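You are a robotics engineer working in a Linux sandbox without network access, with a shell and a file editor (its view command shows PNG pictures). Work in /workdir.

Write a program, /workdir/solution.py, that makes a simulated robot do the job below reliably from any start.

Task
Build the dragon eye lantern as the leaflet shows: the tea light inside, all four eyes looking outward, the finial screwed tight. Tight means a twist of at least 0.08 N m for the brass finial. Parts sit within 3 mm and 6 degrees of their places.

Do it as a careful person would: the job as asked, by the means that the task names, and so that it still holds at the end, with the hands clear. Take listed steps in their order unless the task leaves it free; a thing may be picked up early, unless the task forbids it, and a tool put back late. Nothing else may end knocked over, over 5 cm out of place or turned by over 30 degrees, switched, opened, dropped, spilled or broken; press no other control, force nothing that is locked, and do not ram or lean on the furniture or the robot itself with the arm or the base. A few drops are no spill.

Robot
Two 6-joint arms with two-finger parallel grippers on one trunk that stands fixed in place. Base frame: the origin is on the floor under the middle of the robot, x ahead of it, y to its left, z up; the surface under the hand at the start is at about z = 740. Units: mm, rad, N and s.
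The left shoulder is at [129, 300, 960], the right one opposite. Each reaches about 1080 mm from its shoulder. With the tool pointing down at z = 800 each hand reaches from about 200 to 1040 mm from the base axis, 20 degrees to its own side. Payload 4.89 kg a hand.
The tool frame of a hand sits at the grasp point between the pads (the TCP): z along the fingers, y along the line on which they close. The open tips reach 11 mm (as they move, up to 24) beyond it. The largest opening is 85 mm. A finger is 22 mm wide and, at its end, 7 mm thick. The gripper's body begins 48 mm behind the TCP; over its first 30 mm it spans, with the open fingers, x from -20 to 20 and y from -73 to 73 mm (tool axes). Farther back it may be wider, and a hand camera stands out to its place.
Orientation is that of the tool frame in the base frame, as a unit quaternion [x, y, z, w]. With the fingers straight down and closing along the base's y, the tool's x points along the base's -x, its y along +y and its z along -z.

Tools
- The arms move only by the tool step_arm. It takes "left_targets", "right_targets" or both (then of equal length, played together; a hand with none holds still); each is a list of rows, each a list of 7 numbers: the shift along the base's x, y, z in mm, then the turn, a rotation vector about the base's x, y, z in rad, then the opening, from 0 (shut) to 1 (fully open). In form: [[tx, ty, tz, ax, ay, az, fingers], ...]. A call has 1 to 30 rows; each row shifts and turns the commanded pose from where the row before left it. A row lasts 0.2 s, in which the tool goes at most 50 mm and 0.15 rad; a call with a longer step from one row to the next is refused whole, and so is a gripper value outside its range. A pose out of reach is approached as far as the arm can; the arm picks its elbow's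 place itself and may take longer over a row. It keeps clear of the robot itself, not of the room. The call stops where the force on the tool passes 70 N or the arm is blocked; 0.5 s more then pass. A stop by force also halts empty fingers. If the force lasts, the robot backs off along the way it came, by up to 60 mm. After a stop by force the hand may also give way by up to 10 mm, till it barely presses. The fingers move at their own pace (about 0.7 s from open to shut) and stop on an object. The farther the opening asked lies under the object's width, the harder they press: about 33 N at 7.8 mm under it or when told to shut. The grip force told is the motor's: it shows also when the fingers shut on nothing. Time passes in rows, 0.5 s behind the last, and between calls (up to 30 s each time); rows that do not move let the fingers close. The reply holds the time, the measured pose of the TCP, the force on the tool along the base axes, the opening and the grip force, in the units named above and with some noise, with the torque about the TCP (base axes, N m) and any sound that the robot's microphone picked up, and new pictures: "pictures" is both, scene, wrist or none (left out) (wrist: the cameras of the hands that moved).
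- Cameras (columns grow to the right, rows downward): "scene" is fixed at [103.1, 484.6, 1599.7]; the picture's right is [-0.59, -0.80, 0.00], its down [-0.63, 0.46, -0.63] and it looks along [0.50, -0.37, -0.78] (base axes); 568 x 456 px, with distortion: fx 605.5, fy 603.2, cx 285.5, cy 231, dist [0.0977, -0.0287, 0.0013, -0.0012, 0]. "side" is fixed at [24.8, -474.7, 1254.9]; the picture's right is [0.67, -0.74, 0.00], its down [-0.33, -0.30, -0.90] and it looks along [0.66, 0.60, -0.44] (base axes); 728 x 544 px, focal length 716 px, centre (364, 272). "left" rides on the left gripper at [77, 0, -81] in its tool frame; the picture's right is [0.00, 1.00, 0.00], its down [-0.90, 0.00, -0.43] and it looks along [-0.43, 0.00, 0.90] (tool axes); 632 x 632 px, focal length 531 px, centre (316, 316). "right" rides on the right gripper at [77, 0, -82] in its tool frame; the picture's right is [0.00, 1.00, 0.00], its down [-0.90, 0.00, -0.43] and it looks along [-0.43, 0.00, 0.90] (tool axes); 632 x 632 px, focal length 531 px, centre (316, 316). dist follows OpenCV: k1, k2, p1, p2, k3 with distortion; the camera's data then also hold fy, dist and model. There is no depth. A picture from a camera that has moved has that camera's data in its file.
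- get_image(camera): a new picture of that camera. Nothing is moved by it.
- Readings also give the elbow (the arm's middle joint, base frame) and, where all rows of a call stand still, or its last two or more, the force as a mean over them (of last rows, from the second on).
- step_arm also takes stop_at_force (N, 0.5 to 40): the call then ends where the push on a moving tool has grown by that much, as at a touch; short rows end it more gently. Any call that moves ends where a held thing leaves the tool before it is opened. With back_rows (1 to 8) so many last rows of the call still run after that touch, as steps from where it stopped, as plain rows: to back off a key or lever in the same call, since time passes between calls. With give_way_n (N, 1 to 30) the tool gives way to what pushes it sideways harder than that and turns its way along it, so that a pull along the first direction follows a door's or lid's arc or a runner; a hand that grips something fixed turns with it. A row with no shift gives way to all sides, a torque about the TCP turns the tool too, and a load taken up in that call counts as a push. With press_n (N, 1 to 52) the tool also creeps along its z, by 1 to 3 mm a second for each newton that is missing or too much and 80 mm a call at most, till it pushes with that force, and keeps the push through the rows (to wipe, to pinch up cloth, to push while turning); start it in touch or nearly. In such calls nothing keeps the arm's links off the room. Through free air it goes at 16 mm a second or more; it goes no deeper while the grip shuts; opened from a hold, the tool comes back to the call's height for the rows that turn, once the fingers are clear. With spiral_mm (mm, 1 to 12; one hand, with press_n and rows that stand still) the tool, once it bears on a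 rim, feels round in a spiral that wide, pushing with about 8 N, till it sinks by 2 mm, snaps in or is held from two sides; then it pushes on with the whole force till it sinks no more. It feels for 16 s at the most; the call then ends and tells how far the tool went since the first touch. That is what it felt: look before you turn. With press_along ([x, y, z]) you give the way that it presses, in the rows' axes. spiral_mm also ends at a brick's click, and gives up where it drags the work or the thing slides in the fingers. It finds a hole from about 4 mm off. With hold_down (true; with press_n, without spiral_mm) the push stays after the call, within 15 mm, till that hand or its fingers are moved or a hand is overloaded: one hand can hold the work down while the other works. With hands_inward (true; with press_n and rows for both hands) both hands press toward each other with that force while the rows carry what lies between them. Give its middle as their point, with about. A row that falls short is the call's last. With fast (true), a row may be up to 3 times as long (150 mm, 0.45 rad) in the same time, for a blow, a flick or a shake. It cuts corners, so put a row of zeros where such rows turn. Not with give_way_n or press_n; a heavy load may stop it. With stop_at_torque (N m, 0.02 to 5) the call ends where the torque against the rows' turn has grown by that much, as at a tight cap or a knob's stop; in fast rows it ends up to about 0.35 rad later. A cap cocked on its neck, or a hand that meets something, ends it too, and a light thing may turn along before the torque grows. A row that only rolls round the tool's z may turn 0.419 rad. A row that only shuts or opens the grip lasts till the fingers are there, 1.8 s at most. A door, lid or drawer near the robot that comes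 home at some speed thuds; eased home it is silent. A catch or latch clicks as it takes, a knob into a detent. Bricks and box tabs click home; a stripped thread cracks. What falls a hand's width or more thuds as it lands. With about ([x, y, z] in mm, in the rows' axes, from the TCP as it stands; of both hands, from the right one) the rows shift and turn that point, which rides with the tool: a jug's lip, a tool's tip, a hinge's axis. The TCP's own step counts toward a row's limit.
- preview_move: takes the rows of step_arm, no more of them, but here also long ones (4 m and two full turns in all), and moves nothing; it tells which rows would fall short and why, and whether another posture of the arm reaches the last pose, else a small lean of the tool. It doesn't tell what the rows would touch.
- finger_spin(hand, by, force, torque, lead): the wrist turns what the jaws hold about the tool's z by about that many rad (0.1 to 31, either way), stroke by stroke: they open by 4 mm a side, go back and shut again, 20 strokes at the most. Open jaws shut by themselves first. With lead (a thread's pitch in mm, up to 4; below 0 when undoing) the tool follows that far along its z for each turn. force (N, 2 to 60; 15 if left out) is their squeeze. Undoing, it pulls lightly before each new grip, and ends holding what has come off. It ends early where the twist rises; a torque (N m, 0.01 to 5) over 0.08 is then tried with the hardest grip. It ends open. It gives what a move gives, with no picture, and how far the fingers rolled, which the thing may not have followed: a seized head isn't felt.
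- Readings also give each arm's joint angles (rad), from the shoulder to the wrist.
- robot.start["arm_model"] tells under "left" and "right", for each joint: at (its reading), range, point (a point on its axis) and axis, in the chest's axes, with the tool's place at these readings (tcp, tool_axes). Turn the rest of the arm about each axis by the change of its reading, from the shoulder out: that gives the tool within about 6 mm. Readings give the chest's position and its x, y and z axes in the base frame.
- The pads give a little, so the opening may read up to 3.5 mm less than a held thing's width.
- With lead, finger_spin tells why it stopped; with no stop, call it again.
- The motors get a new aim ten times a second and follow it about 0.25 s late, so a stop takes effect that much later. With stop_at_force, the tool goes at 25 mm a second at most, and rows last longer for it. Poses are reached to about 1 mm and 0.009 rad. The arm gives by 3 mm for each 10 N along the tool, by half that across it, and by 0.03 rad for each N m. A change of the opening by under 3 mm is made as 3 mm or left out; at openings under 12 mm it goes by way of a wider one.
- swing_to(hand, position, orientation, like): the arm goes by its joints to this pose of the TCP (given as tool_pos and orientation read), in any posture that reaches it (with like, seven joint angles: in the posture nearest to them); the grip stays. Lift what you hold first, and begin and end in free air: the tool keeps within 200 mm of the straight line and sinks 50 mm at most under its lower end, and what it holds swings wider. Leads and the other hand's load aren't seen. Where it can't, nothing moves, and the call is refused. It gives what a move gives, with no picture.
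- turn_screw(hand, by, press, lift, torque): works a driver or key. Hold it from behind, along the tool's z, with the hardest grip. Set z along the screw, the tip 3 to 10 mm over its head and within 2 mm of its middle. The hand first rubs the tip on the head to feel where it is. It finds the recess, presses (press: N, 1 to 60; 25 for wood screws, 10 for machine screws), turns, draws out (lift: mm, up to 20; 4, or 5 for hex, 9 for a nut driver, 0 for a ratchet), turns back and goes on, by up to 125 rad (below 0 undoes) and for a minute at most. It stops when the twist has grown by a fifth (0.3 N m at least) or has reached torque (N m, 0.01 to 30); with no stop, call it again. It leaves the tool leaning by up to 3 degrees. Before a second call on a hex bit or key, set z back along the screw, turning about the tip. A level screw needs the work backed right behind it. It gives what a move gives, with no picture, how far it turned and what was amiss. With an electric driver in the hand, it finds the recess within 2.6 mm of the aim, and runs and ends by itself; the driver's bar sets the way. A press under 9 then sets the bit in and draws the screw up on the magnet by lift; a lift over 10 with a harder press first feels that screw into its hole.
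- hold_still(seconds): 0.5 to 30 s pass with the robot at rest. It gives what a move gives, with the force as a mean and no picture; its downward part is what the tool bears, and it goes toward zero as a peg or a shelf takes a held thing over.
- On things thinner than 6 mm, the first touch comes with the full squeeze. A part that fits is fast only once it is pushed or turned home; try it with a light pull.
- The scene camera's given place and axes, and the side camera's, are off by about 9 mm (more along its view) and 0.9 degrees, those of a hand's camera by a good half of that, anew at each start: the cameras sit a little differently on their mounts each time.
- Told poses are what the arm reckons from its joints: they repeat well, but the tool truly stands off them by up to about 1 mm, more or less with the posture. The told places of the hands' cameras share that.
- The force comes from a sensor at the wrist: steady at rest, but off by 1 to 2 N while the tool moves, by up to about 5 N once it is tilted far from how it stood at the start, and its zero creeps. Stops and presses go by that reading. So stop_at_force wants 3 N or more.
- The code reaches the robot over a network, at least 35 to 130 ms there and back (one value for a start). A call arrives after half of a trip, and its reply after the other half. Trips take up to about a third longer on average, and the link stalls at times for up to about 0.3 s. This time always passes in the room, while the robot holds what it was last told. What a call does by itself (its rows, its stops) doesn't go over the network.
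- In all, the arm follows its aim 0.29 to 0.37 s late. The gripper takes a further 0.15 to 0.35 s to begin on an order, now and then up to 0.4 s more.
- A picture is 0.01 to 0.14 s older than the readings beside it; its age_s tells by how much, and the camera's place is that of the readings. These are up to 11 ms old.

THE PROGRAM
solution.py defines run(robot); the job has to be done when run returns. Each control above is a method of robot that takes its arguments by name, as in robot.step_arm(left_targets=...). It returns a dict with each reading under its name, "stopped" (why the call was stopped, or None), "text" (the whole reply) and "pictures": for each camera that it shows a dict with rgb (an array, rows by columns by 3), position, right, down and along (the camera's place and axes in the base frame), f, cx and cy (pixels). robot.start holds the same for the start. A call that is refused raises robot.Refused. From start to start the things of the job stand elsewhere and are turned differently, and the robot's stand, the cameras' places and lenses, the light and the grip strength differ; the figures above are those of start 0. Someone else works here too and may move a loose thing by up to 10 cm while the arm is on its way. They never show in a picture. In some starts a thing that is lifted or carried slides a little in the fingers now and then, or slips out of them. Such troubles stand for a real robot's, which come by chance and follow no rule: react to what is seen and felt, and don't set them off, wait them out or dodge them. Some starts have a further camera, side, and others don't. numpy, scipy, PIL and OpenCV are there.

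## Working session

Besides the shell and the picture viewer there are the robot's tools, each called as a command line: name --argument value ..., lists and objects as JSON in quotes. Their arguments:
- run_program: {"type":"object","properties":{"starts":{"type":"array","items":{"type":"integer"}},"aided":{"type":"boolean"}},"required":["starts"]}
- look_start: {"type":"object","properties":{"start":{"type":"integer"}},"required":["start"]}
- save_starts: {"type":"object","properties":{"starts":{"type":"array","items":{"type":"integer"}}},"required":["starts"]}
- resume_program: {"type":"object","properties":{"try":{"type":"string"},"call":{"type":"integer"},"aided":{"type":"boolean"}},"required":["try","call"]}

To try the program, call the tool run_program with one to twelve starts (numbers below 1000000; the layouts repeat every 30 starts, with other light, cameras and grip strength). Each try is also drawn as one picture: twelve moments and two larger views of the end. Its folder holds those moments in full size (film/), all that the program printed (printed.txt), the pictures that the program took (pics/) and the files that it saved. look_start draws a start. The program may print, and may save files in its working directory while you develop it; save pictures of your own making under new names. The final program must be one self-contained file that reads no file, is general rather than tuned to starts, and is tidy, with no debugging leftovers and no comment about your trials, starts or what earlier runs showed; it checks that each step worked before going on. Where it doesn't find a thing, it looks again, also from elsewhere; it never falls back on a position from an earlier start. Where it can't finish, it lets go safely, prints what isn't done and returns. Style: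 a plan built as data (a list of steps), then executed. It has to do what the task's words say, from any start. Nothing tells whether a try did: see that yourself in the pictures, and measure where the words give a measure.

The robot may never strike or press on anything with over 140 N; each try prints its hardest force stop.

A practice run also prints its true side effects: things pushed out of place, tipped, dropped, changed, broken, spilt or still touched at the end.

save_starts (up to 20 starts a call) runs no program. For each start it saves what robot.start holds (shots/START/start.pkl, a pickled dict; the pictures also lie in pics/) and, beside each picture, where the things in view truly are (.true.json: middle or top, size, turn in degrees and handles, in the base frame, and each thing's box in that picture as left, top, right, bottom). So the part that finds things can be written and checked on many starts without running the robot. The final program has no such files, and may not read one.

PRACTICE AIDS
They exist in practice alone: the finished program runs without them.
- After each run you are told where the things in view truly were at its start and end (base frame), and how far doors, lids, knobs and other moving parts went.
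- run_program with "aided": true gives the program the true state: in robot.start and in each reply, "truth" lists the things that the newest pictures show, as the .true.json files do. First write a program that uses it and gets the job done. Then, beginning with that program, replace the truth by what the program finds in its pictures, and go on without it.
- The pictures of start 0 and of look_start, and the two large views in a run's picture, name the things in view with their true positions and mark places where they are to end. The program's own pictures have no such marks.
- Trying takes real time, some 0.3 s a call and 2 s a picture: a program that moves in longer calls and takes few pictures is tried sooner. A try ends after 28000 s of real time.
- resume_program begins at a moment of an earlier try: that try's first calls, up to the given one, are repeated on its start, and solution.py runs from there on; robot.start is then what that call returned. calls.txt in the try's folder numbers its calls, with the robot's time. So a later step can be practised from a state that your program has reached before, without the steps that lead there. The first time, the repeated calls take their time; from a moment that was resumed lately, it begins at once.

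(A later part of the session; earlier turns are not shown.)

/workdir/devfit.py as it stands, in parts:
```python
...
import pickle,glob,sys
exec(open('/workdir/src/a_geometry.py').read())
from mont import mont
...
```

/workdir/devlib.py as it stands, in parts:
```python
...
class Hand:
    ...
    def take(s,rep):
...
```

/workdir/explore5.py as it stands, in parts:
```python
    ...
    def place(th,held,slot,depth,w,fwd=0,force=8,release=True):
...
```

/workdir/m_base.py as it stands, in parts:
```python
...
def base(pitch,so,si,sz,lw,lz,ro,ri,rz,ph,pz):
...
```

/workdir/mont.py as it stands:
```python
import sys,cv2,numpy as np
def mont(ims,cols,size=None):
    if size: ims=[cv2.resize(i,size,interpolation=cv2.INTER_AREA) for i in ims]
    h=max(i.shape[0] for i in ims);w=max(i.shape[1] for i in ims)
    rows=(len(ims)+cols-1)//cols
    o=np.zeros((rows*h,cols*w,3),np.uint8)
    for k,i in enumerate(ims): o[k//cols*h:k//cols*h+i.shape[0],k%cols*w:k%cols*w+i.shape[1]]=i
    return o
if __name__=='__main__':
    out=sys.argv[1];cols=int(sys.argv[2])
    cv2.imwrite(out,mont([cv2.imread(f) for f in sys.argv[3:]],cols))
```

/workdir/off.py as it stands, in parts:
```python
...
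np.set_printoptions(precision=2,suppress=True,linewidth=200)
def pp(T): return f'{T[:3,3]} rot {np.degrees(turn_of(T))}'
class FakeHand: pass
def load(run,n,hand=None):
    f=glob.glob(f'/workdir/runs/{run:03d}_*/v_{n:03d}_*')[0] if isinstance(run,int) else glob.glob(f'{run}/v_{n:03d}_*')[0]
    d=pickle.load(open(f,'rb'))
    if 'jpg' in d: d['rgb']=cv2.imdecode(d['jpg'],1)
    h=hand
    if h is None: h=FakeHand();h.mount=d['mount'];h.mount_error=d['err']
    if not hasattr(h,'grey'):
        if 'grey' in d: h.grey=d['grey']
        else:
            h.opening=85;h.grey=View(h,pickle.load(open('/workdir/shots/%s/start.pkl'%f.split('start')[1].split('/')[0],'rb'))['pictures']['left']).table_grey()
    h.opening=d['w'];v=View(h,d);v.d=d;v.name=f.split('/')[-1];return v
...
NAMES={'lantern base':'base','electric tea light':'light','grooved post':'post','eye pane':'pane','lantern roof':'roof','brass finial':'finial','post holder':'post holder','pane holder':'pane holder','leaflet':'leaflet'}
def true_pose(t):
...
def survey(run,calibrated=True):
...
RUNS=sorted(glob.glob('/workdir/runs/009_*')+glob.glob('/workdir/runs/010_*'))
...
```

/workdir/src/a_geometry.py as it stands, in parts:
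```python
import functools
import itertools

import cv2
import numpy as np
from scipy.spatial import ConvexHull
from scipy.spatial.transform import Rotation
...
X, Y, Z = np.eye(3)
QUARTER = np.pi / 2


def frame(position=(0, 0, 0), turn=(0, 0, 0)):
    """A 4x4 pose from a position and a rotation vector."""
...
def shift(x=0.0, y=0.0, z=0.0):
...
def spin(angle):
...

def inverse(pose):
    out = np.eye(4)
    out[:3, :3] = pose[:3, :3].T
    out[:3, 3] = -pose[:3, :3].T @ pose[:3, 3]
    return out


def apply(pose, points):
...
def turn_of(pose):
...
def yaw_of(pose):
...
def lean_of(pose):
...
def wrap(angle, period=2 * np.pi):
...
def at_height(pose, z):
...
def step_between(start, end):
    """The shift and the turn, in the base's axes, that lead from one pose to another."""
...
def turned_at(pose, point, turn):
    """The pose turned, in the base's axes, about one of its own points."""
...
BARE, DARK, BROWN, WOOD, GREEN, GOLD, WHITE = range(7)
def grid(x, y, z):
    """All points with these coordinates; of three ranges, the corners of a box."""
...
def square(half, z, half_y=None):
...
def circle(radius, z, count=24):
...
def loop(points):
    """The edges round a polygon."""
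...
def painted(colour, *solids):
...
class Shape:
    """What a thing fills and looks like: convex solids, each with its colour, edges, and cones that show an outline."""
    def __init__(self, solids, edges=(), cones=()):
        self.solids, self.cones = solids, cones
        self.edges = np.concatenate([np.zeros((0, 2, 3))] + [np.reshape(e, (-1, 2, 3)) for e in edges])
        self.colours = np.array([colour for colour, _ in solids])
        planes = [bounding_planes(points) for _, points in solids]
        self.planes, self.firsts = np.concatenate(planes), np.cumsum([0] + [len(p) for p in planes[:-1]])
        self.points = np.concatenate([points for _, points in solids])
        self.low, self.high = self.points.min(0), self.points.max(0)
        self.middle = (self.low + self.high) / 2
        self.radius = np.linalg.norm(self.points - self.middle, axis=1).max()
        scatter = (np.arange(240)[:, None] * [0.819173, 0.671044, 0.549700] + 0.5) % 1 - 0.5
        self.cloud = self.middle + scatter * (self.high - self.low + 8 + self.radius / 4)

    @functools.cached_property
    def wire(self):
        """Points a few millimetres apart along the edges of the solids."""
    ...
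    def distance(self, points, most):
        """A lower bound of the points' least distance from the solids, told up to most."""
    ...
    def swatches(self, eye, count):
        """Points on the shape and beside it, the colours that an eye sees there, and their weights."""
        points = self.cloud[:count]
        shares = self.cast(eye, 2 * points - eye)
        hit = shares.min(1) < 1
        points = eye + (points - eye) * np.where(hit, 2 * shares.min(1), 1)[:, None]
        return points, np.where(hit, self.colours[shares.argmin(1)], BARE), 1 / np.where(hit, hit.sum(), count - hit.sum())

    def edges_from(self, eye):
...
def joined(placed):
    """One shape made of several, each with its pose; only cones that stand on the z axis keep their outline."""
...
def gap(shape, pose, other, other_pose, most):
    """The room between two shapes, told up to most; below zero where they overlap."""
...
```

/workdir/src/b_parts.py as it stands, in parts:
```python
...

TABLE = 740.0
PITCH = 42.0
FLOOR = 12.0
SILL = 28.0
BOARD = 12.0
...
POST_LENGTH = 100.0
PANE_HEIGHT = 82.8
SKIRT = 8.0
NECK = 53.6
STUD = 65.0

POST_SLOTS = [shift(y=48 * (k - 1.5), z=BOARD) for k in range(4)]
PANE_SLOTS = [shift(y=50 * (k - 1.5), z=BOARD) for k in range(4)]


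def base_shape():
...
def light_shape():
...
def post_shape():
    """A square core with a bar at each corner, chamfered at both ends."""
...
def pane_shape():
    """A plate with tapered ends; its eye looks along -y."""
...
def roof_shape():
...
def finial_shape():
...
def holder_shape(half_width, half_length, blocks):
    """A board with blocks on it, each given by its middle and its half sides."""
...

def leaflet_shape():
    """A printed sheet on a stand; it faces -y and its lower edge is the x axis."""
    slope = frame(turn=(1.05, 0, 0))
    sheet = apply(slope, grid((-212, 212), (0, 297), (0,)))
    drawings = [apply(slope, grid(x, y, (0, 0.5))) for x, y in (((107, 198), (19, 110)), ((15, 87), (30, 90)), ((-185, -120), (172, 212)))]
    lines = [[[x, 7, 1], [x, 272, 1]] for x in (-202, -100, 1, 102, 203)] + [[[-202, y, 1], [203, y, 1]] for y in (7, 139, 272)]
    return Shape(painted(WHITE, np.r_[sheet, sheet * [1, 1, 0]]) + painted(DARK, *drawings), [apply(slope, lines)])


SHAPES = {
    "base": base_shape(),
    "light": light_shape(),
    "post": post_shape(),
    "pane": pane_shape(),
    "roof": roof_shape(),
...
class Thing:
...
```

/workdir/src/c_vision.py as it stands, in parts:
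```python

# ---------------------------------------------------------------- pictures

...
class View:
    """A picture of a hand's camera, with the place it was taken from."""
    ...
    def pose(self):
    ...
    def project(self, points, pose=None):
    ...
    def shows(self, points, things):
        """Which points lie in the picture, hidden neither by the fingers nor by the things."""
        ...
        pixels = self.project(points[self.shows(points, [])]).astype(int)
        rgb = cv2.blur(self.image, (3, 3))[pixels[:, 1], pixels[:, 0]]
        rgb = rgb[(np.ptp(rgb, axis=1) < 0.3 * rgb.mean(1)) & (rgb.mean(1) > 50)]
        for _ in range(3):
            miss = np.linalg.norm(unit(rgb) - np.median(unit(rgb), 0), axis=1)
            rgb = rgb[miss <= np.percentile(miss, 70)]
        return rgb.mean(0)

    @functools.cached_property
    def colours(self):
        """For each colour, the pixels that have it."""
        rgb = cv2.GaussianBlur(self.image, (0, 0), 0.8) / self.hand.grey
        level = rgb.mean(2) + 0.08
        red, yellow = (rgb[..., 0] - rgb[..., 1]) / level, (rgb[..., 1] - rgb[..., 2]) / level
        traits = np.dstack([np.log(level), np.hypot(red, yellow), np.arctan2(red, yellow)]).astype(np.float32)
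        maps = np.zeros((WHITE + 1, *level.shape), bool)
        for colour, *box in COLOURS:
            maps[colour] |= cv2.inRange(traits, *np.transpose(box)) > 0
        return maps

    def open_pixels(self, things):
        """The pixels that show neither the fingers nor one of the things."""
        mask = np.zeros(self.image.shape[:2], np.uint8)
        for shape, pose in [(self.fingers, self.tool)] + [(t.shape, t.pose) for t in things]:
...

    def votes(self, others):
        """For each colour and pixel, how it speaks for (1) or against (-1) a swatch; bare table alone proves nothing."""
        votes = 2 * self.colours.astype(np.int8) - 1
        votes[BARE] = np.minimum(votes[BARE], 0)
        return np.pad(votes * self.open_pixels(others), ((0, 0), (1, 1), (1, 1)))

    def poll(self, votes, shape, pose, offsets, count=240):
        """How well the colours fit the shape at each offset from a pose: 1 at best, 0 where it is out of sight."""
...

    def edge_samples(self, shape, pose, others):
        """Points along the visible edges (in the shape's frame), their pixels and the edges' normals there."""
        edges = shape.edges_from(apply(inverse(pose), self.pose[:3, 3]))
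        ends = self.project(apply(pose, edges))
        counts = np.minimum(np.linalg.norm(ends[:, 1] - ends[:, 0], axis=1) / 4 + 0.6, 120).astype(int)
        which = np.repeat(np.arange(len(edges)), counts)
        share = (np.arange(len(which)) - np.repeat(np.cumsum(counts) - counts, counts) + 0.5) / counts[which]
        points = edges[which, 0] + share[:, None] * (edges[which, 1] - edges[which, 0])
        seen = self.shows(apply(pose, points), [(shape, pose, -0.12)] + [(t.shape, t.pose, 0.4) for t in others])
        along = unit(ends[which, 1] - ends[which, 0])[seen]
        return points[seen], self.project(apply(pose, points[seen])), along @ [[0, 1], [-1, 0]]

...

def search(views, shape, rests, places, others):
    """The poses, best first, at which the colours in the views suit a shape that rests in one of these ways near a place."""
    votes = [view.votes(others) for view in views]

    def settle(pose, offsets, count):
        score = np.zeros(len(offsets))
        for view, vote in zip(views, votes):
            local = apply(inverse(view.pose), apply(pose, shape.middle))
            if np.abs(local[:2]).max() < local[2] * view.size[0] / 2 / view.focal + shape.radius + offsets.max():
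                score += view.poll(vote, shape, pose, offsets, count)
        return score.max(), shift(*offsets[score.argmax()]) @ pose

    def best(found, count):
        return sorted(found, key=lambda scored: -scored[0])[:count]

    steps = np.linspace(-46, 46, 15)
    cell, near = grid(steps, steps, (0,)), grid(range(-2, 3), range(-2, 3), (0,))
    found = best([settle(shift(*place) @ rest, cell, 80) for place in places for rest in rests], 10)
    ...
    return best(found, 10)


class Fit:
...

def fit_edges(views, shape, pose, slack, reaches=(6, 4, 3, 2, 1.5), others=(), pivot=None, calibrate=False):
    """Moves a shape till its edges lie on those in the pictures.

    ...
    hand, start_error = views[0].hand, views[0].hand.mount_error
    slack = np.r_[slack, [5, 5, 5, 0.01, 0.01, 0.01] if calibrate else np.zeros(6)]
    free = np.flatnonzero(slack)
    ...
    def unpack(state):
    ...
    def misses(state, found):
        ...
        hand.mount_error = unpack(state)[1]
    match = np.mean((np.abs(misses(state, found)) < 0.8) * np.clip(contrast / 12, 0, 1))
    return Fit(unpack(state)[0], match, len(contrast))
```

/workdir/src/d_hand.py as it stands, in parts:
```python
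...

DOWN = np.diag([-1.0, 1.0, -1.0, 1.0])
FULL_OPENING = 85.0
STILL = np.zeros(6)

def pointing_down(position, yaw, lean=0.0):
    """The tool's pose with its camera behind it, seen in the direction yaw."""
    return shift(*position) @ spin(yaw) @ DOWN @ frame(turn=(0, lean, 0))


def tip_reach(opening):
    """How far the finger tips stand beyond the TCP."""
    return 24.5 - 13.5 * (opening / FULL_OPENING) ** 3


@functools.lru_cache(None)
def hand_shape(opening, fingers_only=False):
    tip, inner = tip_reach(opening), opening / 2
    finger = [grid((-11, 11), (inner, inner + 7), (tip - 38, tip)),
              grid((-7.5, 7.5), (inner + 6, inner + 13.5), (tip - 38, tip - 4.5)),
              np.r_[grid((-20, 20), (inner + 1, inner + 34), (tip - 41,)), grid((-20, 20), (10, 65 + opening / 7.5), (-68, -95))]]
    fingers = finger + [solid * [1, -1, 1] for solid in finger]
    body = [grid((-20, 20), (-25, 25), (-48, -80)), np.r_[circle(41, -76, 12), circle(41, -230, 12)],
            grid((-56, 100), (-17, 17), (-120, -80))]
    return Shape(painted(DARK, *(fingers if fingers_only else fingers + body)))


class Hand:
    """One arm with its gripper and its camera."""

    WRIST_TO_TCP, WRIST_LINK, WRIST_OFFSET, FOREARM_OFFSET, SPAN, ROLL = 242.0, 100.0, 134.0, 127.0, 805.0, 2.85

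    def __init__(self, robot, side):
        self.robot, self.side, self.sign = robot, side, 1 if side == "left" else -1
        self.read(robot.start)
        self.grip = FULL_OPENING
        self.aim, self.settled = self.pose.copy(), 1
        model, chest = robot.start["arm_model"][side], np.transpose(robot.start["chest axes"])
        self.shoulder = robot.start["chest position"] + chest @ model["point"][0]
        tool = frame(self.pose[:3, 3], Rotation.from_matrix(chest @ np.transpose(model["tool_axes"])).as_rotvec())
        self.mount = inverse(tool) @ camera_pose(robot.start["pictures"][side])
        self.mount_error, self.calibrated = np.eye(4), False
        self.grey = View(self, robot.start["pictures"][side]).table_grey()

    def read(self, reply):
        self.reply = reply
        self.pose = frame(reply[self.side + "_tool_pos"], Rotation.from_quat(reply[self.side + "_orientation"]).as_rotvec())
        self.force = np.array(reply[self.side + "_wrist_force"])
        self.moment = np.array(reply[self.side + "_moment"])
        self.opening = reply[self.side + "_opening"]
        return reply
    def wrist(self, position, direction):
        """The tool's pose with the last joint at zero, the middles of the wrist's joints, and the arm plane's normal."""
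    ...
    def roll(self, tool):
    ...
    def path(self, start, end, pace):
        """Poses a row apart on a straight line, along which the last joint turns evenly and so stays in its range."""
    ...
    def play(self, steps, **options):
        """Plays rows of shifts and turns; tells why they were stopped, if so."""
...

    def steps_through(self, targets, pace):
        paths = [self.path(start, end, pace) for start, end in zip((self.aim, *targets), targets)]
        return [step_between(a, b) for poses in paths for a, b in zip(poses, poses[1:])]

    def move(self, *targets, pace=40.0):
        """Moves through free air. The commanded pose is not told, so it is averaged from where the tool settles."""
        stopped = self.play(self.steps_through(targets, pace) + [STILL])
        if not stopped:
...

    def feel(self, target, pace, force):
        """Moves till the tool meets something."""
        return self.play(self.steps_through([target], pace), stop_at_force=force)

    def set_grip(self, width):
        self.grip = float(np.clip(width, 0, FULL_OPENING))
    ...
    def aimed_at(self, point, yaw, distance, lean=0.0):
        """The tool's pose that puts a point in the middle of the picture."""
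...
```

View /workdir/v/a.png

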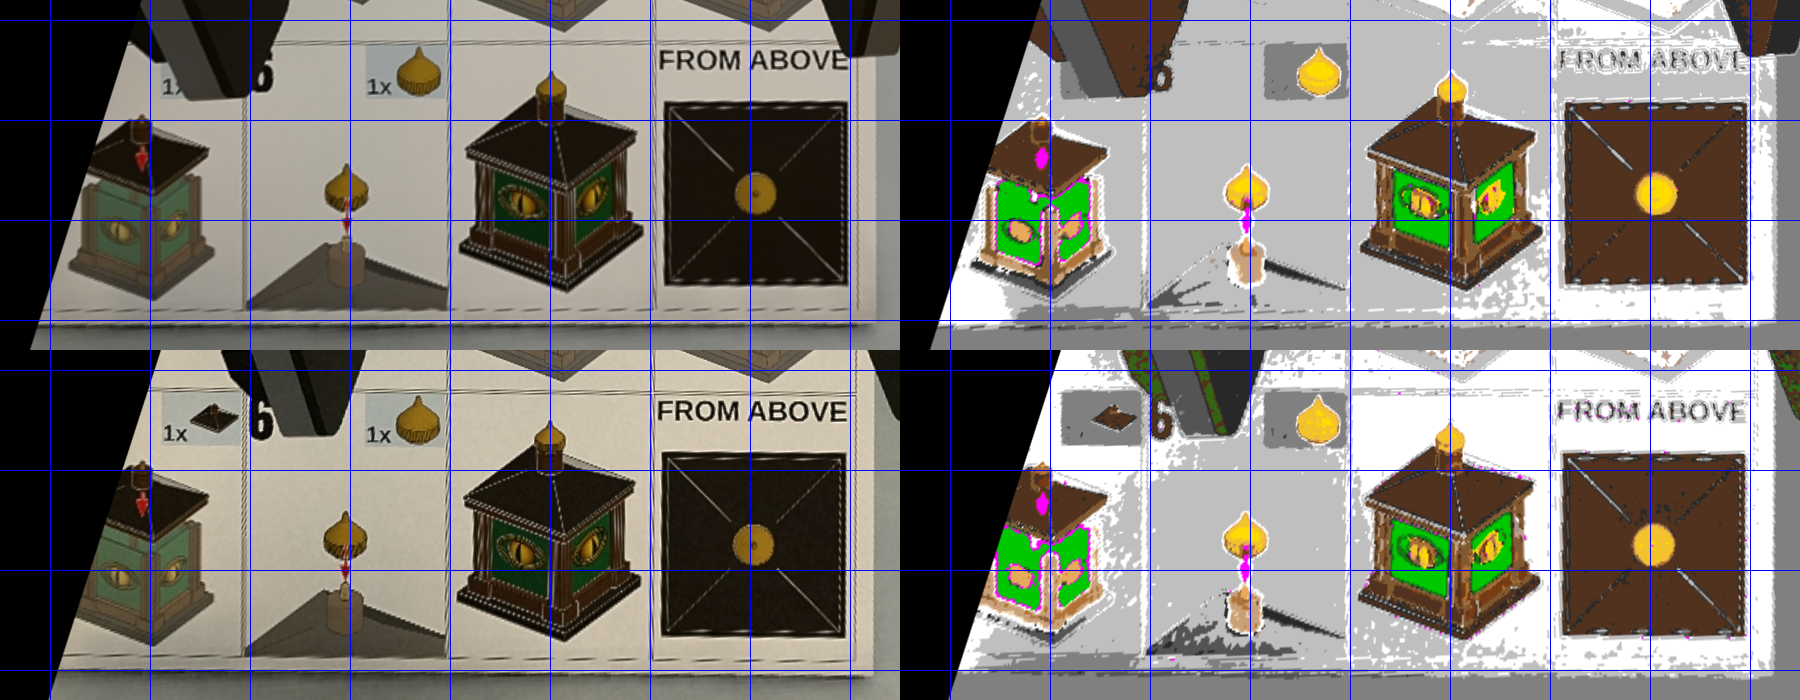

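```bash
cd /workdir && python - <<'E'
s=open('src/b_parts.py').read()
i=s.index('def leaflet_shape');j=s.index('SHAPES = {')
s=s[:i]+'''def leaflet_shape():
    """A sheet on a stand, known by its lowest drawings; it faces -y and its lower edge is the x axis."""
    slope = frame(turn=(1.05, 0, 0))
    sheet = apply(slope, grid((-212, 212), (0, 297), (0,)))
    drawings = [(DARK, (107, 199), (17, 109)), (DARK, (18, 84), (76, 98)), (GREEN, (22, 80), (45, 72)), (BROWN, (20, 84), (26, 42)),
                (DARK, (-172, -130), (72, 92)), (GREEN, (-175, -130), (35, 64))]
    lines = [[[x, 7, 0], [x, 272, 0]] for x in (-202, -101, 0, 102)] + [[[-212, y, 0], [212, y, 0]] for y in (-2, 139)]
    lines = np.r_[lines, loop(square(46, 0) + [153, 63, 0])] + [0, 0, 0.5]
    return Shape([(colour, apply(slope, grid(x, y, (0, 0.5)))) for colour, x, y in drawings]
                 + painted(BARE, np.r_[sheet, sheet * [1, 1, 0]]), [apply(slope, lines)])


'''+s[j:]
open('src/b_parts.py','w').write(s)
s=open('src/a_geometry.py').read()
s=s.replace('''        scatter = (np.arange(240)[:, None] * [0.819173, 0.671044, 0.549700] + 0.5) % 1 - 0.5
        self.cloud = self.middle + scatter * (self.high - self.low + 8 + self.radius / 4)
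''','''
    @functools.cached_property
    def cloud(self):
        """Points scattered evenly through a box a little larger than the coloured solids."""
        points = np.concatenate([points for colour, points in self.solids if colour != BARE])
        scatter = (np.arange(240)[:, None] * [0.819173, 0.671044, 0.549700] + 0.5) % 1 - 0.5
        return (points.min(0) + points.max(0)) / 2 + scatter * (np.ptp(points, axis=0) + 8 + self.radius / 4)
''')
s=s.replace('''        hit = shares.min(1) < 1
        points = eye + (points - eye) * np.where(hit, 2 * shares.min(1), 1)[:, None]
        return points, np.where(hit, self.colours[shares.argmin(1)], BARE), 1 / np.where(hit, hit.sum(), count - hit.sum())
''','''        colours = np.where(shares.min(1) < 1, self.colours[shares.argmin(1)], BARE)
        on = colours != BARE
        points = eye + (points - eye) * np.where(on, 2 * shares.min(1), 1)[:, None]
        return points, colours, 1 / np.where(on, on.sum(), count - on.sum())
''')
open('src/a_geometry.py','w').write(s)
s=open('src/c_vision.py').read()
s=s.replace('''    def votes(self, others):
        """For each colour and pixel, how it speaks for (1) or against (-1) a swatch; bare table alone proves nothing."""
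        votes = 2 * self.colours.astype(np.int8) - 1
        votes[BARE] = np.minimum(votes[BARE], 0)
''','''    def votes(self, shape, others):
        """How each pixel speaks for (1) or against (-1) a swatch of each colour; the shape's colours must end where it ends."""
        votes = 2 * self.colours.astype(np.int8) - 1
        votes[BARE] = np.where(self.colours[np.setdiff1d(shape.colours, [BARE])].any(0), -1, 0)
''').replace("view.votes(others)","view.votes(shape, others)")
open('src/c_vision.py','w').write(s)
s=open('tmp.py').read()
E
cat > t_search.py <<'E'
exec(open('off.py').read())
places=grid(np.arange(380,900,98),np.arange(-280,620,98),(TABLE,))
def up(n,per): return [spin(k*per/n) for k in range(n)]
for run in RUNS:
    vs,things=survey(run,False);vs=vs[:6];h=vs[0].hand;known=[];out=[];t0=time.time()
    for kind,rests,per in (('leaflet',[spin(a) for a in np.arange(-2.3,-.8,.15)],2*np.pi),('base',up(6,QUARTER),QUARTER),('pane holder',up(24,2*np.pi),2*np.pi),('post holder',up(12,np.pi),np.pi),('roof',up(6,QUARTER),QUARTER),('light',up(1,1),0),('finial',up(1,1),0)):
        sh=SHAPES[kind]
        if 'holder' in kind: sh=joined([(sh,np.eye(4))]+[(SHAPES[kind[:4]],s) for s in (POST_SLOTS if kind[1]=='o' else PANE_SLOTS)])
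        f=search(vs,sh,rests,places+([200,0,0] if kind=='leaflet' else 0),known);T=[t for t in things if t.kind==kind][0]
        d=lambda p:np.linalg.norm(p[:3,3]-T.pose[:3,3])
        other=max([s for s,p in f if d(p)>30]+[-9])
        out.append(f'{kind[:6]} {f[0][0]:.1f}/{other:.1f} {d(f[0][1]):.0f}mm {np.degrees(wrap(yaw_of(f[0][1])-yaw_of(T.pose),per)) if per else 0:.0f}d')
        t=Thing(kind,f[0][1]);t.shape=sh;known.append(t)
        if kind=='base': h.mount_error=load(run,11).hand.mount_error
        if kind!='base' and kind!='leaflet':
            g=fit_edges(vs,sh,f[0][1],[4,4,0,0,0,.04*(per>0)]);out[-1]+=f' m{g.match:.2f} {d(g.pose):.1f}'
    t=known[0];g=fit_edges(vs,t.shape,t.pose,[15,15,0,0,0,.1],(20,16,12,8,6,4,3,2,1.5),known[1:]);T=[t for t in things if t.kind=='leaflet'][0]
    print(run[-3:],' | '.join(out),f'L m{g.match:.2f} {d(g.pose):.0f}',flush=True)
E
OMP_NUM_THREADS=1 python t_search.py
```

```text
rt1 leafle 1.8/0.6 14mm -1d | base 2.7/1.1 10mm 1d | pane h 2.0/0.8 3mm -1d m0.66 4.8 | post h 3.6/1.8 2mm -0d m0.87 0.8 | roof 2.3/-9.0 1mm 1d m0.86 1.3 | light 1.2/0.6 1mm 0d m0.83 1.0 | finial 2.5/0.0 1mm 0d m0.88 0.5 L m0.64 2
t12 leafle 1.5/0.6 10mm 0d | base 3.2/-9.0 7mm -1d | pane h 2.4/0.8 3mm -0d m0.62 3.8 | post h 3.5/1.6 2mm 0d m0.83 1.8 | roof 2.0/0.1 2mm 1d m0.95 1.5 | light 3.0/0.6 1mm 0d m0.61 0.3 | finial 1.7/0.0 2mm 0d m0.57 1.7 L m0.63 5
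t13 leafle 1.8/0.5 10mm -1d | base 2.6/0.7 4mm 0d | pane h 2.2/0.8 3mm -0d m0.57 4.6 | post h 3.1/1.6 2mm -0d m0.68 1.4 | roof 1.8/-9.0 3mm 2d m0.73 1.5 | light 1.8/0.6 1mm 0d m0.68 0.7 | finial 2.4/0.0 1mm 0d m0.65 0.9 L m0.61 0
t17 leafle 1.9/0.2 8mm 2d | base 2.9/1.1 6mm 1d | pane h 2.1/1.0 3mm -1d m0.60 3.9 | post h 3.1/1.4 1mm -0d m0.89 0.4 | roof 1.9/-9.0 1mm 1d m0.87 0.3 | light 2.1/0.5 2mm 0d m0.90 0.6 | finial 1.8/0.0 0mm 0d m0.80 0.6 L m0.59 3
rt2 leafle 1.2/0.2 10mm 5d | base 3.1/1.0 4mm 1d | pane h 1.5/0.2 3mm 0d m0.41 3.3 | post h 2.6/1.0 1mm -0d m0.69 1.3 | roof 1.9/-9.0 1mm -0d m0.62 1.6 | light 1.6/0.6 2mm 0d m0.97 1.7 | finial 2.4/0.0 2mm 0d m0.55 1.3 L m0.59 3
t20 leafle 1.5/0.8 13mm -1d | base 2.7/1.5 9mm -5d | pane h 2.3/0.8 3mm -0d m0.64 3.8 | post h 3.0/1.3 0mm -2d m0.75 0.7 | roof 3.0/-9.0 2mm -0d m0.71 0.5 | light 1.8/0.6 1mm 0d m0.74 0.9 | finial 3.0/0.0 0mm 0d m0.74 0.4 L m0.73 4
t23 leafle 1.9/0.7 6mm 0d | base 2.7/1.8 5mm 3d | pane h 2.1/0.7 4mm 0d m0.74 5.1 | post h 2.7/1.4 0mm -1d m0.89 0.1 | roof 3.5/-9.0 2mm -1d m0.89 0.9 | light 3.0/0.5 1mm 0d m0.75 0.8 | finial 1.1/0.0 1mm 0d m0.90 1.0 L m0.72 2
t26 leafle 1.8/0.5 2mm 1d | base 3.0/-9.0 3mm 0d | pane h 2.2/1.2 3mm -2d m0.57 3.2 | post h 3.1/1.8 1mm -1d m0.64 2.7 | roof 1.0/-9.0 5mm -0d m0.89 2.5 | light 1.6/0.3 1mm 0d m0.67 2.2 | finial 1.0/0.0 2mm 0d m0.99 0.7 L m0.68 1
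t29 leafle 1.7/0.2 0mm 2d | base 2.5/1.2 2mm -2d | pane h 1.5/0.6 3mm -1d m0.73 3.0 | post h 3.0/1.6 1mm 1d m0.92 1.4 | roof 3.5/-9.0 1mm -0d m0.88 1.0 | light 2.6/0.7 2mm 0d m0.70 1.0 | finial 1.8/0.0 1mm 0d m0.79 1.2 L m0.66 2
rt3 leafle 1.9/0.5 2mm 0d | base 2.5/1.1 3mm -2d | pane h 2.0/0.8 2mm -0d m0.54 3.5 | post h 3.3/1.5 1mm 0d m0.63 1.0 | roof 2.4/-9.0 0mm 0d m0.59 0.3 | light 2.4/0.5 1mm 0d m0.58 0.8 | finial 1.4/0.0 2mm 0d m0.68 1.7 L m0.65 5
rt5 leafle 2.2/0.6 9mm 1d | base 2.1/0.8 8mm 2d | pane h 1.3/0.0 3mm 2d m0.70 3.0 | post h 2.6/0.1 1mm -1d m0.78 1.5 | roof 2.2/-9.0 2mm 0d m0.89 1.0 | light 2.7/0.3 1mm 0d m0.79 1.2 | finial 1.8/0.0 1mm 0d m0.80 1.3 L m0.70 2
rt8 leafle 1.1/0.7 23mm 6d | base 2.6/1.3 9mm 1d | pane h 1.6/0.8 5mm 0d m0.62 4.9 | post h 3.2/1.4 2mm -1d m0.68 1.2 | roof 2.6/-9.0 2mm 0d m0.82 0.9 | light 2.0/0.5 1mm 0d m0.70 0.4 | finial 2.9/0.0 2mm 0d m0.72 1.2 L m0.70 4
```

```bash
cd /workdir && python - <<'E'
s=open('src/a_geometry.py').read()
s=s.replace("import functools\nimport itertools\n","import functools\nimport itertools\nfrom dataclasses import dataclass\n")
s=s.replace('''QUARTER = np.pi / 2
''','''QUARTER = np.pi / 2
DOWN = np.diag([-1.0, 1.0, -1.0, 1.0])
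''')
s=s.replace('''def inverse(pose):''','''def tilt(angle):
    return frame(turn=(angle, 0, 0))


def pitch(angle):
    return frame(turn=(0, angle, 0))


def inverse(pose):''')
open('src/a_geometry.py','w').write(s)

s=open('src/b_parts.py').read()
s=s.replace("frame(turn=(1.05, 0, 0))","tilt(1.05)")
s=s.replace('''POST_SLOTS = [shift(y=48 * (k - 1.5), z=BOARD) for k in range(4)]
PANE_SLOTS = [shift(y=50 * (k - 1.5), z=BOARD) for k in range(4)]
''','''ROUND = [spin(k * np.pi / 12) for k in range(24)]
SQUARE = ROUND[::6]
POST_SLOTS = [shift(y=48 * (k - 1.5), z=BOARD) for k in range(4)]
PANE_SLOTS = [shift(y=50 * (k - 1.5), z=BOARD) for k in range(4)]
''')
s=s.replace("TABLE = 740.0\n","TABLE = 740.0\nFULL_OPENING = 85.0\n")
s=s[:s.index('SHAPES = {')]+'''def tip_reach(opening):
    """How far the finger tips stand beyond the TCP."""
    return 24.5 - 13.5 * (opening / FULL_OPENING) ** 3


@functools.lru_cache(None)
def hand_shape(opening, fingers_only=False):
    tip, inner = tip_reach(opening), opening / 2
    finger = [grid((-11, 11), (inner, inner + 7), (tip - 38, tip)),
              grid((-7.5, 7.5), (inner + 6, inner + 13.5), (tip - 38, tip - 4.5)),
              np.r_[grid((-20, 20), (inner + 1, inner + 34), (tip - 41,)), grid((-20, 20), (10, 65 + opening / 7.5), (-68, -95))]]
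    fingers = finger + [solid * [1, -1, 1] for solid in finger]
    body = [grid((-20, 20), (-25, 25), (-48, -80)), np.r_[circle(41, -76, 12), circle(41, -230, 12)],
            grid((-56, 100), (-17, 17), (-120, -80))]
    return Shape(painted(DARK, *(fingers if fingers_only else fingers + body)))


@dataclass
class Grip:
    """The tool's pose in a part's frame, and whether the part can be fitted when held so."""
    tool: np.ndarray
    width: float
    cost: float
    fits: bool


def grips(height, depth, width, leans, yaws=(0,), cost=0.0, fits=True):
    """Grips round a point on a part's axis, with the tips up to depth beyond it."""
    return [Grip(shift(z=height) @ spin(yaw) @ DOWN @ pitch(lean) @ shift(z=depth * (1 - abs(np.sin(lean))) - tip_reach(width)),
                 width, cost + 8 * abs(lean), fits)
            for lean in sorted({sign * lean for lean in leans for sign in (1, -1)}) for yaw in yaws]


@dataclass(eq=False)
class Kind:
    """likes: the turns that leave it looking the same; tilts: the ways it can lie; slots: where it carries parts."""
    name: str
    shape: Shape
    likes: list
    grips: list = ()
    tilts: tuple = (0.0,)
    carries: "Kind" = None
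    slots: list = ()

    def rests(self, tilts):
        """The distinct poses in which it lies on the table with these tilts, with its middle over the origin."""
        poses = []
        for angle, turn in itertools.product(tilts, ROUND):
            pose = turn @ tilt(angle)
            pose = shift(*-apply(pose, self.shape.middle)[:2], TABLE - apply(pose, self.shape.points)[:, 2].min()) @ pose
            if not any(np.allclose((pose @ like)[:3, :3], known[:3, :3], atol=1e-3) for like in self.likes for known in poses):
                poses.append(pose)
        return poses


LEANS = (0.3, 0.55, 0.78, 0.96)
BASE = Kind("base", base_shape(), SQUARE)
LIGHT = Kind("tea light", light_shape(), ROUND, grips(11, 5, 38, (0,)) + grips(16, 4, 38, (0,), cost=3)
             + grips(11, 5, 38, LEANS, fits=False), (0, QUARTER, 2.3))
POST = Kind("post", post_shape(), SQUARE + [shift(z=POST_LENGTH) @ DOWN @ like for like in SQUARE],
            grips(78, 14, 16, (0, *LEANS)) + grips(50, 14, 16, (QUARTER,), fits=False), (0, QUARTER))
PANE = Kind("pane", pane_shape(), [np.eye(4), shift(z=PANE_HEIGHT) @ DOWN],
            grips(72, 8, 4, (0, 0.3), (0, np.pi)) + grips(66, 14, 74.6, LEANS[1:], (QUARTER, -QUARTER), cost=4)
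            + grips(PANE_HEIGHT / 2, 14, 74.6, (QUARTER,), (QUARTER, -QUARTER), fits=False), (QUARTER, -QUARTER))
ROOF = Kind("roof", roof_shape(), SQUARE, grips(44.5, 7.5, 24, (0,)) + grips(44.5, 7.5, 24, (0,), (0.52, 1.05), cost=2)
            + grips(45, 7.5, 24, LEANS[:2], (0, 0.52, 1.05), fits=False))
FINIAL = Kind("finial", finial_shape(), ROUND, grips(9, 7, 27, (0,)) + grips(9, 7, 27, LEANS, fits=False), (0, QUARTER, 2.2))
POST_HOLDER = Kind("post holder", holder_shape(23, 95, [(0, slot[1, 3], 12.05, 12.05) for slot in POST_SLOTS]),
                   SQUARE[::2], carries=POST, slots=POST_SLOTS)
PANE_HOLDER = Kind("pane holder", holder_shape(46.1, 100, [(x, slot[1, 3] + y, 7.7, 2.15) for slot in PANE_SLOTS
                                                           for x in (-28.1, 28.1) for y in (-5.25, 5.25)]),
                   SQUARE[:1], carries=PANE, slots=PANE_SLOTS)
LEAFLET = Kind("leaflet", leaflet_shape(), SQUARE[:1])


class Thing:
    """One thing on the table; a part in a holder or in the base has that as its host, and a seat in the host's frame."""

    def __init__(self, kind, pose, host=None, seat=None):
        self.kind, self.shape, self.pose, self.host, self.seat = kind, kind.shape, pose, host, seat
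        self.lost = False

    @property
    def middle(self):
        return apply(self.pose, self.shape.middle)
'''
open('src/b_parts.py','w').write(s)

s=open('src/d_hand.py').read()
i=s.index('def tip_reach');j=s.index('class Hand')
s=s[:i]+s[j:]
s=s.replace("DOWN = np.diag([-1.0, 1.0, -1.0, 1.0])\nFULL_OPENING = 85.0\n","").replace("frame(turn=(0, lean, 0))","pitch(lean)")
s=s.replace("self.mount_error, self.calibrated = np.eye(4), False","self.mount_error = np.eye(4)")
open('src/d_hand.py','w').write(s)

s=open('src/c_vision.py').read()
i=s.index('def search(');j=s.index('def fit_edges')
s=s[:i]+'''def search(views, shape, rests, places, others, tumbled=False):
    """Scores and poses, best first, at which the views' colours suit a shape that rests in one of these ways near a place.

    A tumbled thing may also lean or lie on something.
    """
    votes = [view.votes(shape, others) for view in views]

    def settle(pose, offsets, count):
        score = np.zeros(len(offsets))
        for view, vote in zip(views, votes):
            local = apply(inverse(view.pose), apply(pose, shape.middle))
            if np.abs(local[:2]).max() < local[2] * view.size[0] / 2 / view.focal + shape.radius + offsets.max():
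                score += view.poll(vote, shape, pose, offsets, count)
        return score.max(), shift(*offsets[score.argmax()]) @ pose

    def best(found, count):
        return sorted(found, key=lambda scored: -scored[0])[:count]

    steps, few = np.linspace(-46, 46, 15), (0, -1, 1, -2, 2)
    found = best([settle(shift(*place) @ rest, grid(steps, steps, (0,)), 80) for place in places for rest in rests], 10)
    near = grid(few, few, few if tumbled else (0,)) * (2 + shape.radius / 30)
    turns = np.array([0 * Z, Z, -Z] + [X, -X, Y, -Y] * tumbled) * 0.12
    for size in (1, 1, 0.5, 0.5, 0.25, 0.12):
        found = [best([settle(turned_at(pose, shape.middle, frame(turn=size * turn)), size * near, 240) for turn in turns], 1)[0]
                 for _, pose in found]
    return best(found, 10)


@dataclass
class Fit:
    """A fitted pose, with the shares of its visible edges and colours that the pictures bear out."""
    pose: np.ndarray
    samples: int = 0
    edges: float = 0.0
    colours: float = 0.0

    @property
    def seen(self):
        return self.samples >= 25

    @property
    def good(self):
        return self.seen and self.edges > 0.42 and self.colours > 0.5

    @property
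    def merit(self):
        return self.seen * (self.edges + self.colours / 2)


'''+s[j:]
s=s.replace("reaches=(6, 4, 3, 2, 1.5), others=(), pivot=None, calibrate=False","others=(), reaches=(9, 6, 4, 3, 2, 1.5), pivot=None, calibrate=False")
s=s.replace("[5, 5, 5, 0.01, 0.01, 0.01]","[4, 4, 8, 0.01, 0.01, 0.01]")
s=s.replace('''    match = np.mean((np.abs(misses(state, found)) < 0.8) * np.clip(contrast / 12, 0, 1))
    return Fit(unpack(state)[0], match, len(contrast))
''','''    pose = unpack(state)[0]
    edges = np.mean((np.abs(misses(state, found)) < 0.8) * np.clip(contrast / 12, 0, 1))
    colours = np.concatenate([view.colour_matches(shape, pose, others) for view in views])
    return Fit(pose, len(contrast), edges, colours.sum() / max(len(colours), 1))


def best_fit(views, shape, starts, slack, others, **options):
    return max((fit_edges(views, shape, pose, slack, others, **options) for pose in starts), key=lambda fit: fit.merit)
''')
s=s.replace('''    def edge_samples(self''','''    def colour_matches(self, shape, pose, others):
        """For each visible swatch on the shape, whether the picture has its colour."""
        points, colours, _ = shape.swatches(apply(inverse(pose), self.pose[:3, 3]), 240)
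        points = apply(pose, points)
        seen = (colours != BARE) & self.shows(points, [(t.shape, t.pose, 0.4) for t in others])
        x, y = self.project(points[seen]).round().astype(int).T
        return self.colours[colours[seen], y, x]

    def edge_samples(self''')
open('src/c_vision.py','w').write(s)
E
cat > src/e_bench.py <<'E'


# ---------------------------------------------------------------- what is known about the table

CELLS = grid(range(350, 950, 10), range(-400, 640, 10), (TABLE,))
PLACES = grid(range(380, 1100, 98), range(-380, 640, 98), (0,))
WALL = 665.0
LEVEL = (3, 3, 0.4, 0, 0, 0.04)
SEATED = (1.2, 1.2, 0.8, 0.03, 0.03, 0.02)
LOOSE = (3, 3, 2, 0.05, 0.05, 0.05)


class Bench:
    """The things on the table, and which cells of its top were seen to be bare (-1) or under something unknown (1)."""

    def __init__(self):
        self.things = []
        self.clutter = np.zeros(len(CELLS), int)

    def add(self, kind):
        """A thing that is still to be found, with the parts that it carries."""
        thing = Thing(kind, shift(600, 150, TABLE))
        self.things += [thing] + [Thing(kind.carries, thing.pose @ slot, thing, slot) for slot in kind.slots]
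        thing.lost = True
        return thing

    def riders(self, host):
        return [thing for thing in self.things if thing.host is host]

    def others(self, *apart):
        return [thing for thing in self.things if thing not in apart and not thing.lost and not (thing.host and thing.host.lost)]

    def whole(self, thing):
        """The shape of a thing together with what sits in it."""
        return joined([(t.shape, inverse(thing.pose) @ t.pose) for t in [thing] + self.riders(thing)])

    def move(self, thing, pose):
        change = pose @ inverse(thing.pose)
        for moved in [thing] + self.riders(thing):
            moved.pose = change @ moved.pose

    def fit(self, thing, views):
        """Fits a thing to the views from where it is believed to be, and corrects that if it suits."""
        starts, slack = [thing.pose], LEVEL if lean_of(thing.pose) < 1e-3 else LOOSE
        if thing.host:
            leans = (0, 0.055, -0.055) if thing.host.kind is PANE_HOLDER else (0,)
            starts, slack = [thing.host.pose @ thing.seat @ tilt(lean) for lean in leans], SEATED
        fit = best_fit(views, thing.shape, starts, slack, self.others(thing))
        if fit.good:
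            self.move(thing, fit.pose)
        return fit

    def candidates(self, thing, views, places, tumbled=False):
        """Scores and poses at which the thing may be, by its colours."""
        rests = thing.kind.rests(thing.kind.tilts if tumbled else (0,))
        return search(views, self.whole(thing), rests, places, self.others(thing), tumbled)

    def spot(self, thing, views, places):
        """Searches the views for a lost thing that stands upright."""
        shape, others = self.whole(thing), self.others(thing)
        starts = [pose for score, pose in self.candidates(thing, views, places)[:4] if score > 0.3]
        if starts:
            reaches = (20, 14, 9, 6, 4, 3, 2, 1.5) if thing.kind is LEAFLET else (9, 6, 4, 3, 2, 1.5)
            fit = best_fit(views, shape, starts, np.multiply(LEVEL, (3, 3, 1, 1, 1, 2)), others, reaches=reaches)
            if fit.good:
                self.move(thing, fit.pose)
                thing.lost = False
                for each in [thing] + self.riders(thing):
                    self.fit(each, views)
        return not thing.lost

    def note_clutter(self, views):
        for view in views:
            seen = np.flatnonzero(view.shows(CELLS, []))
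            x, y = view.project(CELLS[seen]).astype(int).T
            bare = cv2.morphologyEx(view.colours[BARE].astype(np.uint8), cv2.MORPH_CLOSE, np.ones((9, 9), np.uint8))[y, x]
            self.clutter[seen] = np.where(view.open_pixels(self.others())[y, x], np.where(bare, -1, 1),
                                          np.minimum(self.clutter[seen], 0))

    def free_spots(self, part):
        """A few places on the bare table with the most room for a part, far from each other."""
        taken = np.concatenate([CELLS[self.clutter != -1]] + [apply(t.pose, t.shape.wire[::4]) for t in self.others(part)])
        cells = CELLS[(CELLS[:, 0] > 370 + part.shape.radius) & (CELLS[:, 0] < 800) & (np.abs(CELLS[:, 1] - 200) < 380)]
        room = KDTree(taken[:, :2]).query(cells[:, :2])[0] - np.linalg.norm(part.shape.points[:, :2], axis=1).max()
        spots = []
        while len(spots) < 4 and room.max() > 10:
            spots.append(cells[np.argmax(np.minimum(room, 90) - np.linalg.norm(cells - (550, 250, TABLE), axis=1) / 20)] * (1, 1, 0))
            room[np.linalg.norm((cells - spots[-1])[:, :2], axis=1) < 90] = 0
        return spots

    def room(self, hand, tool, opening, part, held=None):
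        """The least distance of the hand, its wrist and a part held in it from everything else."""
        joints, shape = hand.wrist(tool[:3, 3], tool[:3, 2])[1], hand_shape(round(opening))
        room = min(25, joints[:, 2].min() - TABLE - 65, WALL - joints[:, 1].max() - 65, WALL - apply(tool, shape.points)[:, 1].max())
        for thing in self.others(part):
            room = min(gap(shape, tool, thing.shape, thing.pose, room), thing.shape.distance(apply(inverse(thing.pose), joints), 90) - 65)
            if held is not None:
                room = gap(part.shape, tool @ held, thing.shape, thing.pose, room)
            if room < 0:
                break
        return room

    def strain(self, hand, tool, opening, part):
        """How awkward a pose of the hand is; infinite where it is out of reach or too tight."""
        if tool[2, 2] > -0.5 or abs(tool[2, 1]) > 0.75 or not (hand.reaches(tool) and hand.reaches(shift(z=130) @ tool)):
            return np.inf
        room = self.room(hand, tool, opening, part)
        if room < 1:
            return np.inf
        unknown = np.concatenate([CELLS[self.clutter == 1] + height * Z for height in (8, 30, 55)])
        unknown = max(hand_shape(round(opening)).distance(apply(inverse(tool), unknown), 25), 0)
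        return 12 / (room + 1) + 6 / (unknown + 1) + 0.3 * abs(hand.roll(tool)) + 5 * abs(tool[2, 1])
E
sed -i 's/^from scipy.spatial import ConvexHull$/from scipy.spatial import ConvexHull, KDTree/' src/a_geometry.py
cat > src/f_job.py <<'E'


# ---------------------------------------------------------------- the job


class Trouble(Exception):
    """Something did not go as planned."""


@dataclass
class Step:
    """Fits one part. It meets the lantern at mouth above its seat, where the guides, if any, take it in.

    peek is how far the hand stands aside to see past the part.
    """
    part: Kind
    seats: list
    mouth: float
    force: float
    guide: Kind = None
    peek: float = 0.0
    screwed: bool = False


EAVES = FLOOR + POST_LENGTH
PLAN = [
    Step(LIGHT, [shift(z=FLOOR)], mouth=SILL - FLOOR, force=5),
    *4 * [Step(POST, [turn @ shift(PITCH, PITCH, FLOOR) for turn in SQUARE], mouth=SILL - FLOOR, force=10)],
    *4 * [Step(PANE, [turn @ shift(0, -PITCH, SILL) for turn in SQUARE], mouth=EAVES - SILL, force=7, guide=POST)],
    Step(ROOF, [shift(z=EAVES - SKIRT)], mouth=SKIRT, force=7, guide=POST, peek=34),
    Step(FINIAL, [shift(z=EAVES - SKIRT + NECK)], mouth=STUD - NECK, force=3, guide=ROOF, screwed=True),
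]

OVERHEAD = TABLE + EAVES + 16
PARKED = pointing_down((350, -480, 1100), 0)
STATIONS = [pointing_down((x, y, 1080), 0) for x, y in ((450, 400), (680, 400), (680, 130), (640, -110), (450, -130), (450, 130))]
VANTAGES = [(0, 0), (1.2, 0.44), (-1.2, 0.44), (1.2, 0), (-1.2, 0), (0, 0.44), (-0.6, -0.2), (0.6, -0.2), (0, -0.4), (-1.0, -0.4)]
DITHERS = [(0, 0), (0, 0), (0.8, 0.8), (-0.8, -0.8), (0.8, -0.8), (-0.8, 0.8)]


def lowest(shape, pose):
    return apply(pose, shape.points)[:, 2].min()


def off_table(tool, width):
    """A grip's pose, drawn back so far that the shut fingers clear the table."""
    sunk = TABLE + 0.8 - lowest(hand_shape(round(width), fingers_only=True), tool)
    return tool @ shift(z=-max(sunk, 0) / max(-tool[2, 2], 0.3))


def cheapest(options):
    return min(options, key=lambda option: option[0], default=(np.inf,))


class Builder:
    def __init__(self, robot):
        self.robot, self.hand, self.bench = robot, Hand(robot, "left"), Bench()
        self.leaflet, self.base = self.bench.add(LEAFLET), self.bench.add(BASE)
        for kind in PANE_HOLDER, POST_HOLDER, ROOF, LIGHT, FINIAL:
            self.bench.add(kind)
        self.load = self.held = self.width = None

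    # ------------------------------------------------------------ moving

    def holding(self):
        return self.load is not None and abs(self.hand.opening - self.width + 1) < 3.5

    def check(self, stopped):
        if self.load and not self.holding():
            raise Trouble(f"the {self.load.kind.name} slipped out of the fingers")
        if stopped:
            raise Trouble(f"the arm stopped: {stopped}")

    def go(self, *targets, pace=40.0):
        self.check(self.hand.move(*targets, pace=pace))

    def lower(self, target):
        """Goes down among the things, and stops at a touch."""
        self.go(at_height(target, self.hand.aim[2, 3]), pace=10)
        self.check(self.hand.feel([(target, 4)], 6))

    def overhead(self, tool, extra=0.0):
        """The pose, raised till hand and load clear the tallest loose thing."""
        bottom = lowest(hand_shape(0), tool)
        if self.load:
            bottom = min(bottom, lowest(self.load.shape, tool @ self.held))
        return shift(z=max(OVERHEAD + extra - bottom, 0)) @ tool

    def clear(self, tool):
        return self.bench.room(self.hand, tool, FULL_OPENING, self.load, self.held) > 8

    def travel(self, target):
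        """Goes up, across and down; where a straight crossing is not clear, higher or nearer to the robot."""
        for extra, back in itertools.product((0, 30, 60, 110), (0, 130)):
            route = [self.overhead(pose, extra) for pose in (self.hand.aim, target)]
            if back:
                route[1:1] = [shift(x=-np.clip(pose[0, 3] - 480, 0, back)) @ pose for pose in route]
            if all(self.clear(pose) for a, b in zip(route, route[1:]) for pose in self.hand.path(a, b, 30)[1:-1]):
                return self.go(*route, target)
        raise Trouble("there is no free way for the arm")

    # ------------------------------------------------------------ looking

    def look(self):
        view = self.hand.look()
        if self.load:
            self.load.pose = view.tool @ self.held
        return view

    def look_from(self, poses, count):
        """Views from the first of the poses that the hand can take."""
        views = []
        for pose in map(self.overhead, poses):
            if len(views) < count and self.hand.reaches(pose) and self.clear(pose):
                self.travel(pose)
                views.append(self.look())
        if not views:
            raise Trouble("the camera cannot be brought into place")
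        return views

    def look_round(self, point, distance, count):
        return self.look_from([self.hand.aimed_at(point, yaw, distance + 60 * lean, lean) for yaw, lean in VANTAGES], count)

    def survey(self):
        return self.look_from([shift(x=-back) @ station for back in (0, 60) for station in STATIONS], len(STATIONS))

    def get_bearings(self):
        """Finds everything, and learns at the base how the camera sits on the hand."""
        views = self.survey()
        self.base.lost = True
        for thing in self.leaflet, self.base:
            score, pose = self.bench.candidates(thing, views, PLACES)[0]
            thing.pose, thing.lost = pose, score < 0.6
        if self.base.lost:
            raise Trouble("the base is not in sight")
        close = self.look_round(apply(self.base.pose, (0, 0, 25)), 245, 5)
        self.base.pose = fit_edges(close, self.base.shape, self.base.pose, (8, 8, 0.4, 0, 0, 0.08), calibrate=True,
                                   reaches=(24, 20, 16, 12, 8, 6, 4, 3, 2, 1.5, 1.5)).pose
        if len(close) < 3 or fit_edges(close, self.base.shape, self.base.pose, LEVEL).edges < 0.72:
            self.hand.mount_error = np.eye(4)
            raise Trouble("the views of the base do not agree")
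        self.leaflet.lost = True
        for thing in self.bench.things:
            if thing.lost:
                self.bench.spot(thing, views, PLACES)
        if self.leaflet.lost:
            self.bench.things.remove(self.leaflet)
        self.bench.note_clutter(views)

    def find(self, thing):
        """Looks for a lost thing, first about its last place and then all over the table."""
        def is_near(point):
            views = self.look_round(np.r_[point[:2], TABLE + 20], 350, 3)
            places = grid((-98, 0, 98), (-98, 0, 98), (0,)) + point * (1, 1, 0)
            if self.bench.spot(thing, views, places):
                self.bench.note_clutter(views)
            return not thing.lost

        if is_near(thing.middle):
            return
        tried = []
        for score, pose in self.bench.candidates(thing, self.survey(), PLACES):
            point = apply(pose, thing.shape.middle)
            if score > 0.3 and all(np.linalg.norm(point - other) > 60 for other in tried):
                if is_near(point):
                    return
                tried.append(point)
        raise Trouble(f"the {thing.kind.name} is nowhere to be seen")

    def sight(self, view, *things):
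        """Corrects the places of the things that a view shows; one that should show and does not is lost."""
        for thing in things:
            fit = self.bench.fit(thing, [view])
            if fit.seen and not fit.good:
                thing.lost = True
                raise Trouble(f"the {thing.kind.name} is not where it was")

    def sight_load(self, view):
        """Measures how the part sits in the fingers, where it may have slid or swung."""
        centre = shift(z=tip_reach(self.width) - 8)
        starts = [shift(z=-slide) @ view.tool @ centre @ pitch(swing) @ inverse(centre) @ self.held
                  for slide in (0, 3.5, 7, 11, -3.5) for swing in (0, 0.07, -0.07)]
        fit = best_fit([view], self.load.shape, starts, (2, 0.5, 2, 0.006, 0.04, 0.006), self.bench.others(self.load),
                       pivot=view.tool @ centre)
        if not fit.good:
            raise Trouble(f"the {self.load.kind.name} does not sit right in the fingers")
        self.load.pose, self.held = fit.pose, inverse(view.tool) @ fit.pose

    # ------------------------------------------------------------ choosing

    def best_pick(self, part, pose, grip):
        """The cost, the like and the opening with which a part at this pose is best taken in this grip."""
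        options = []
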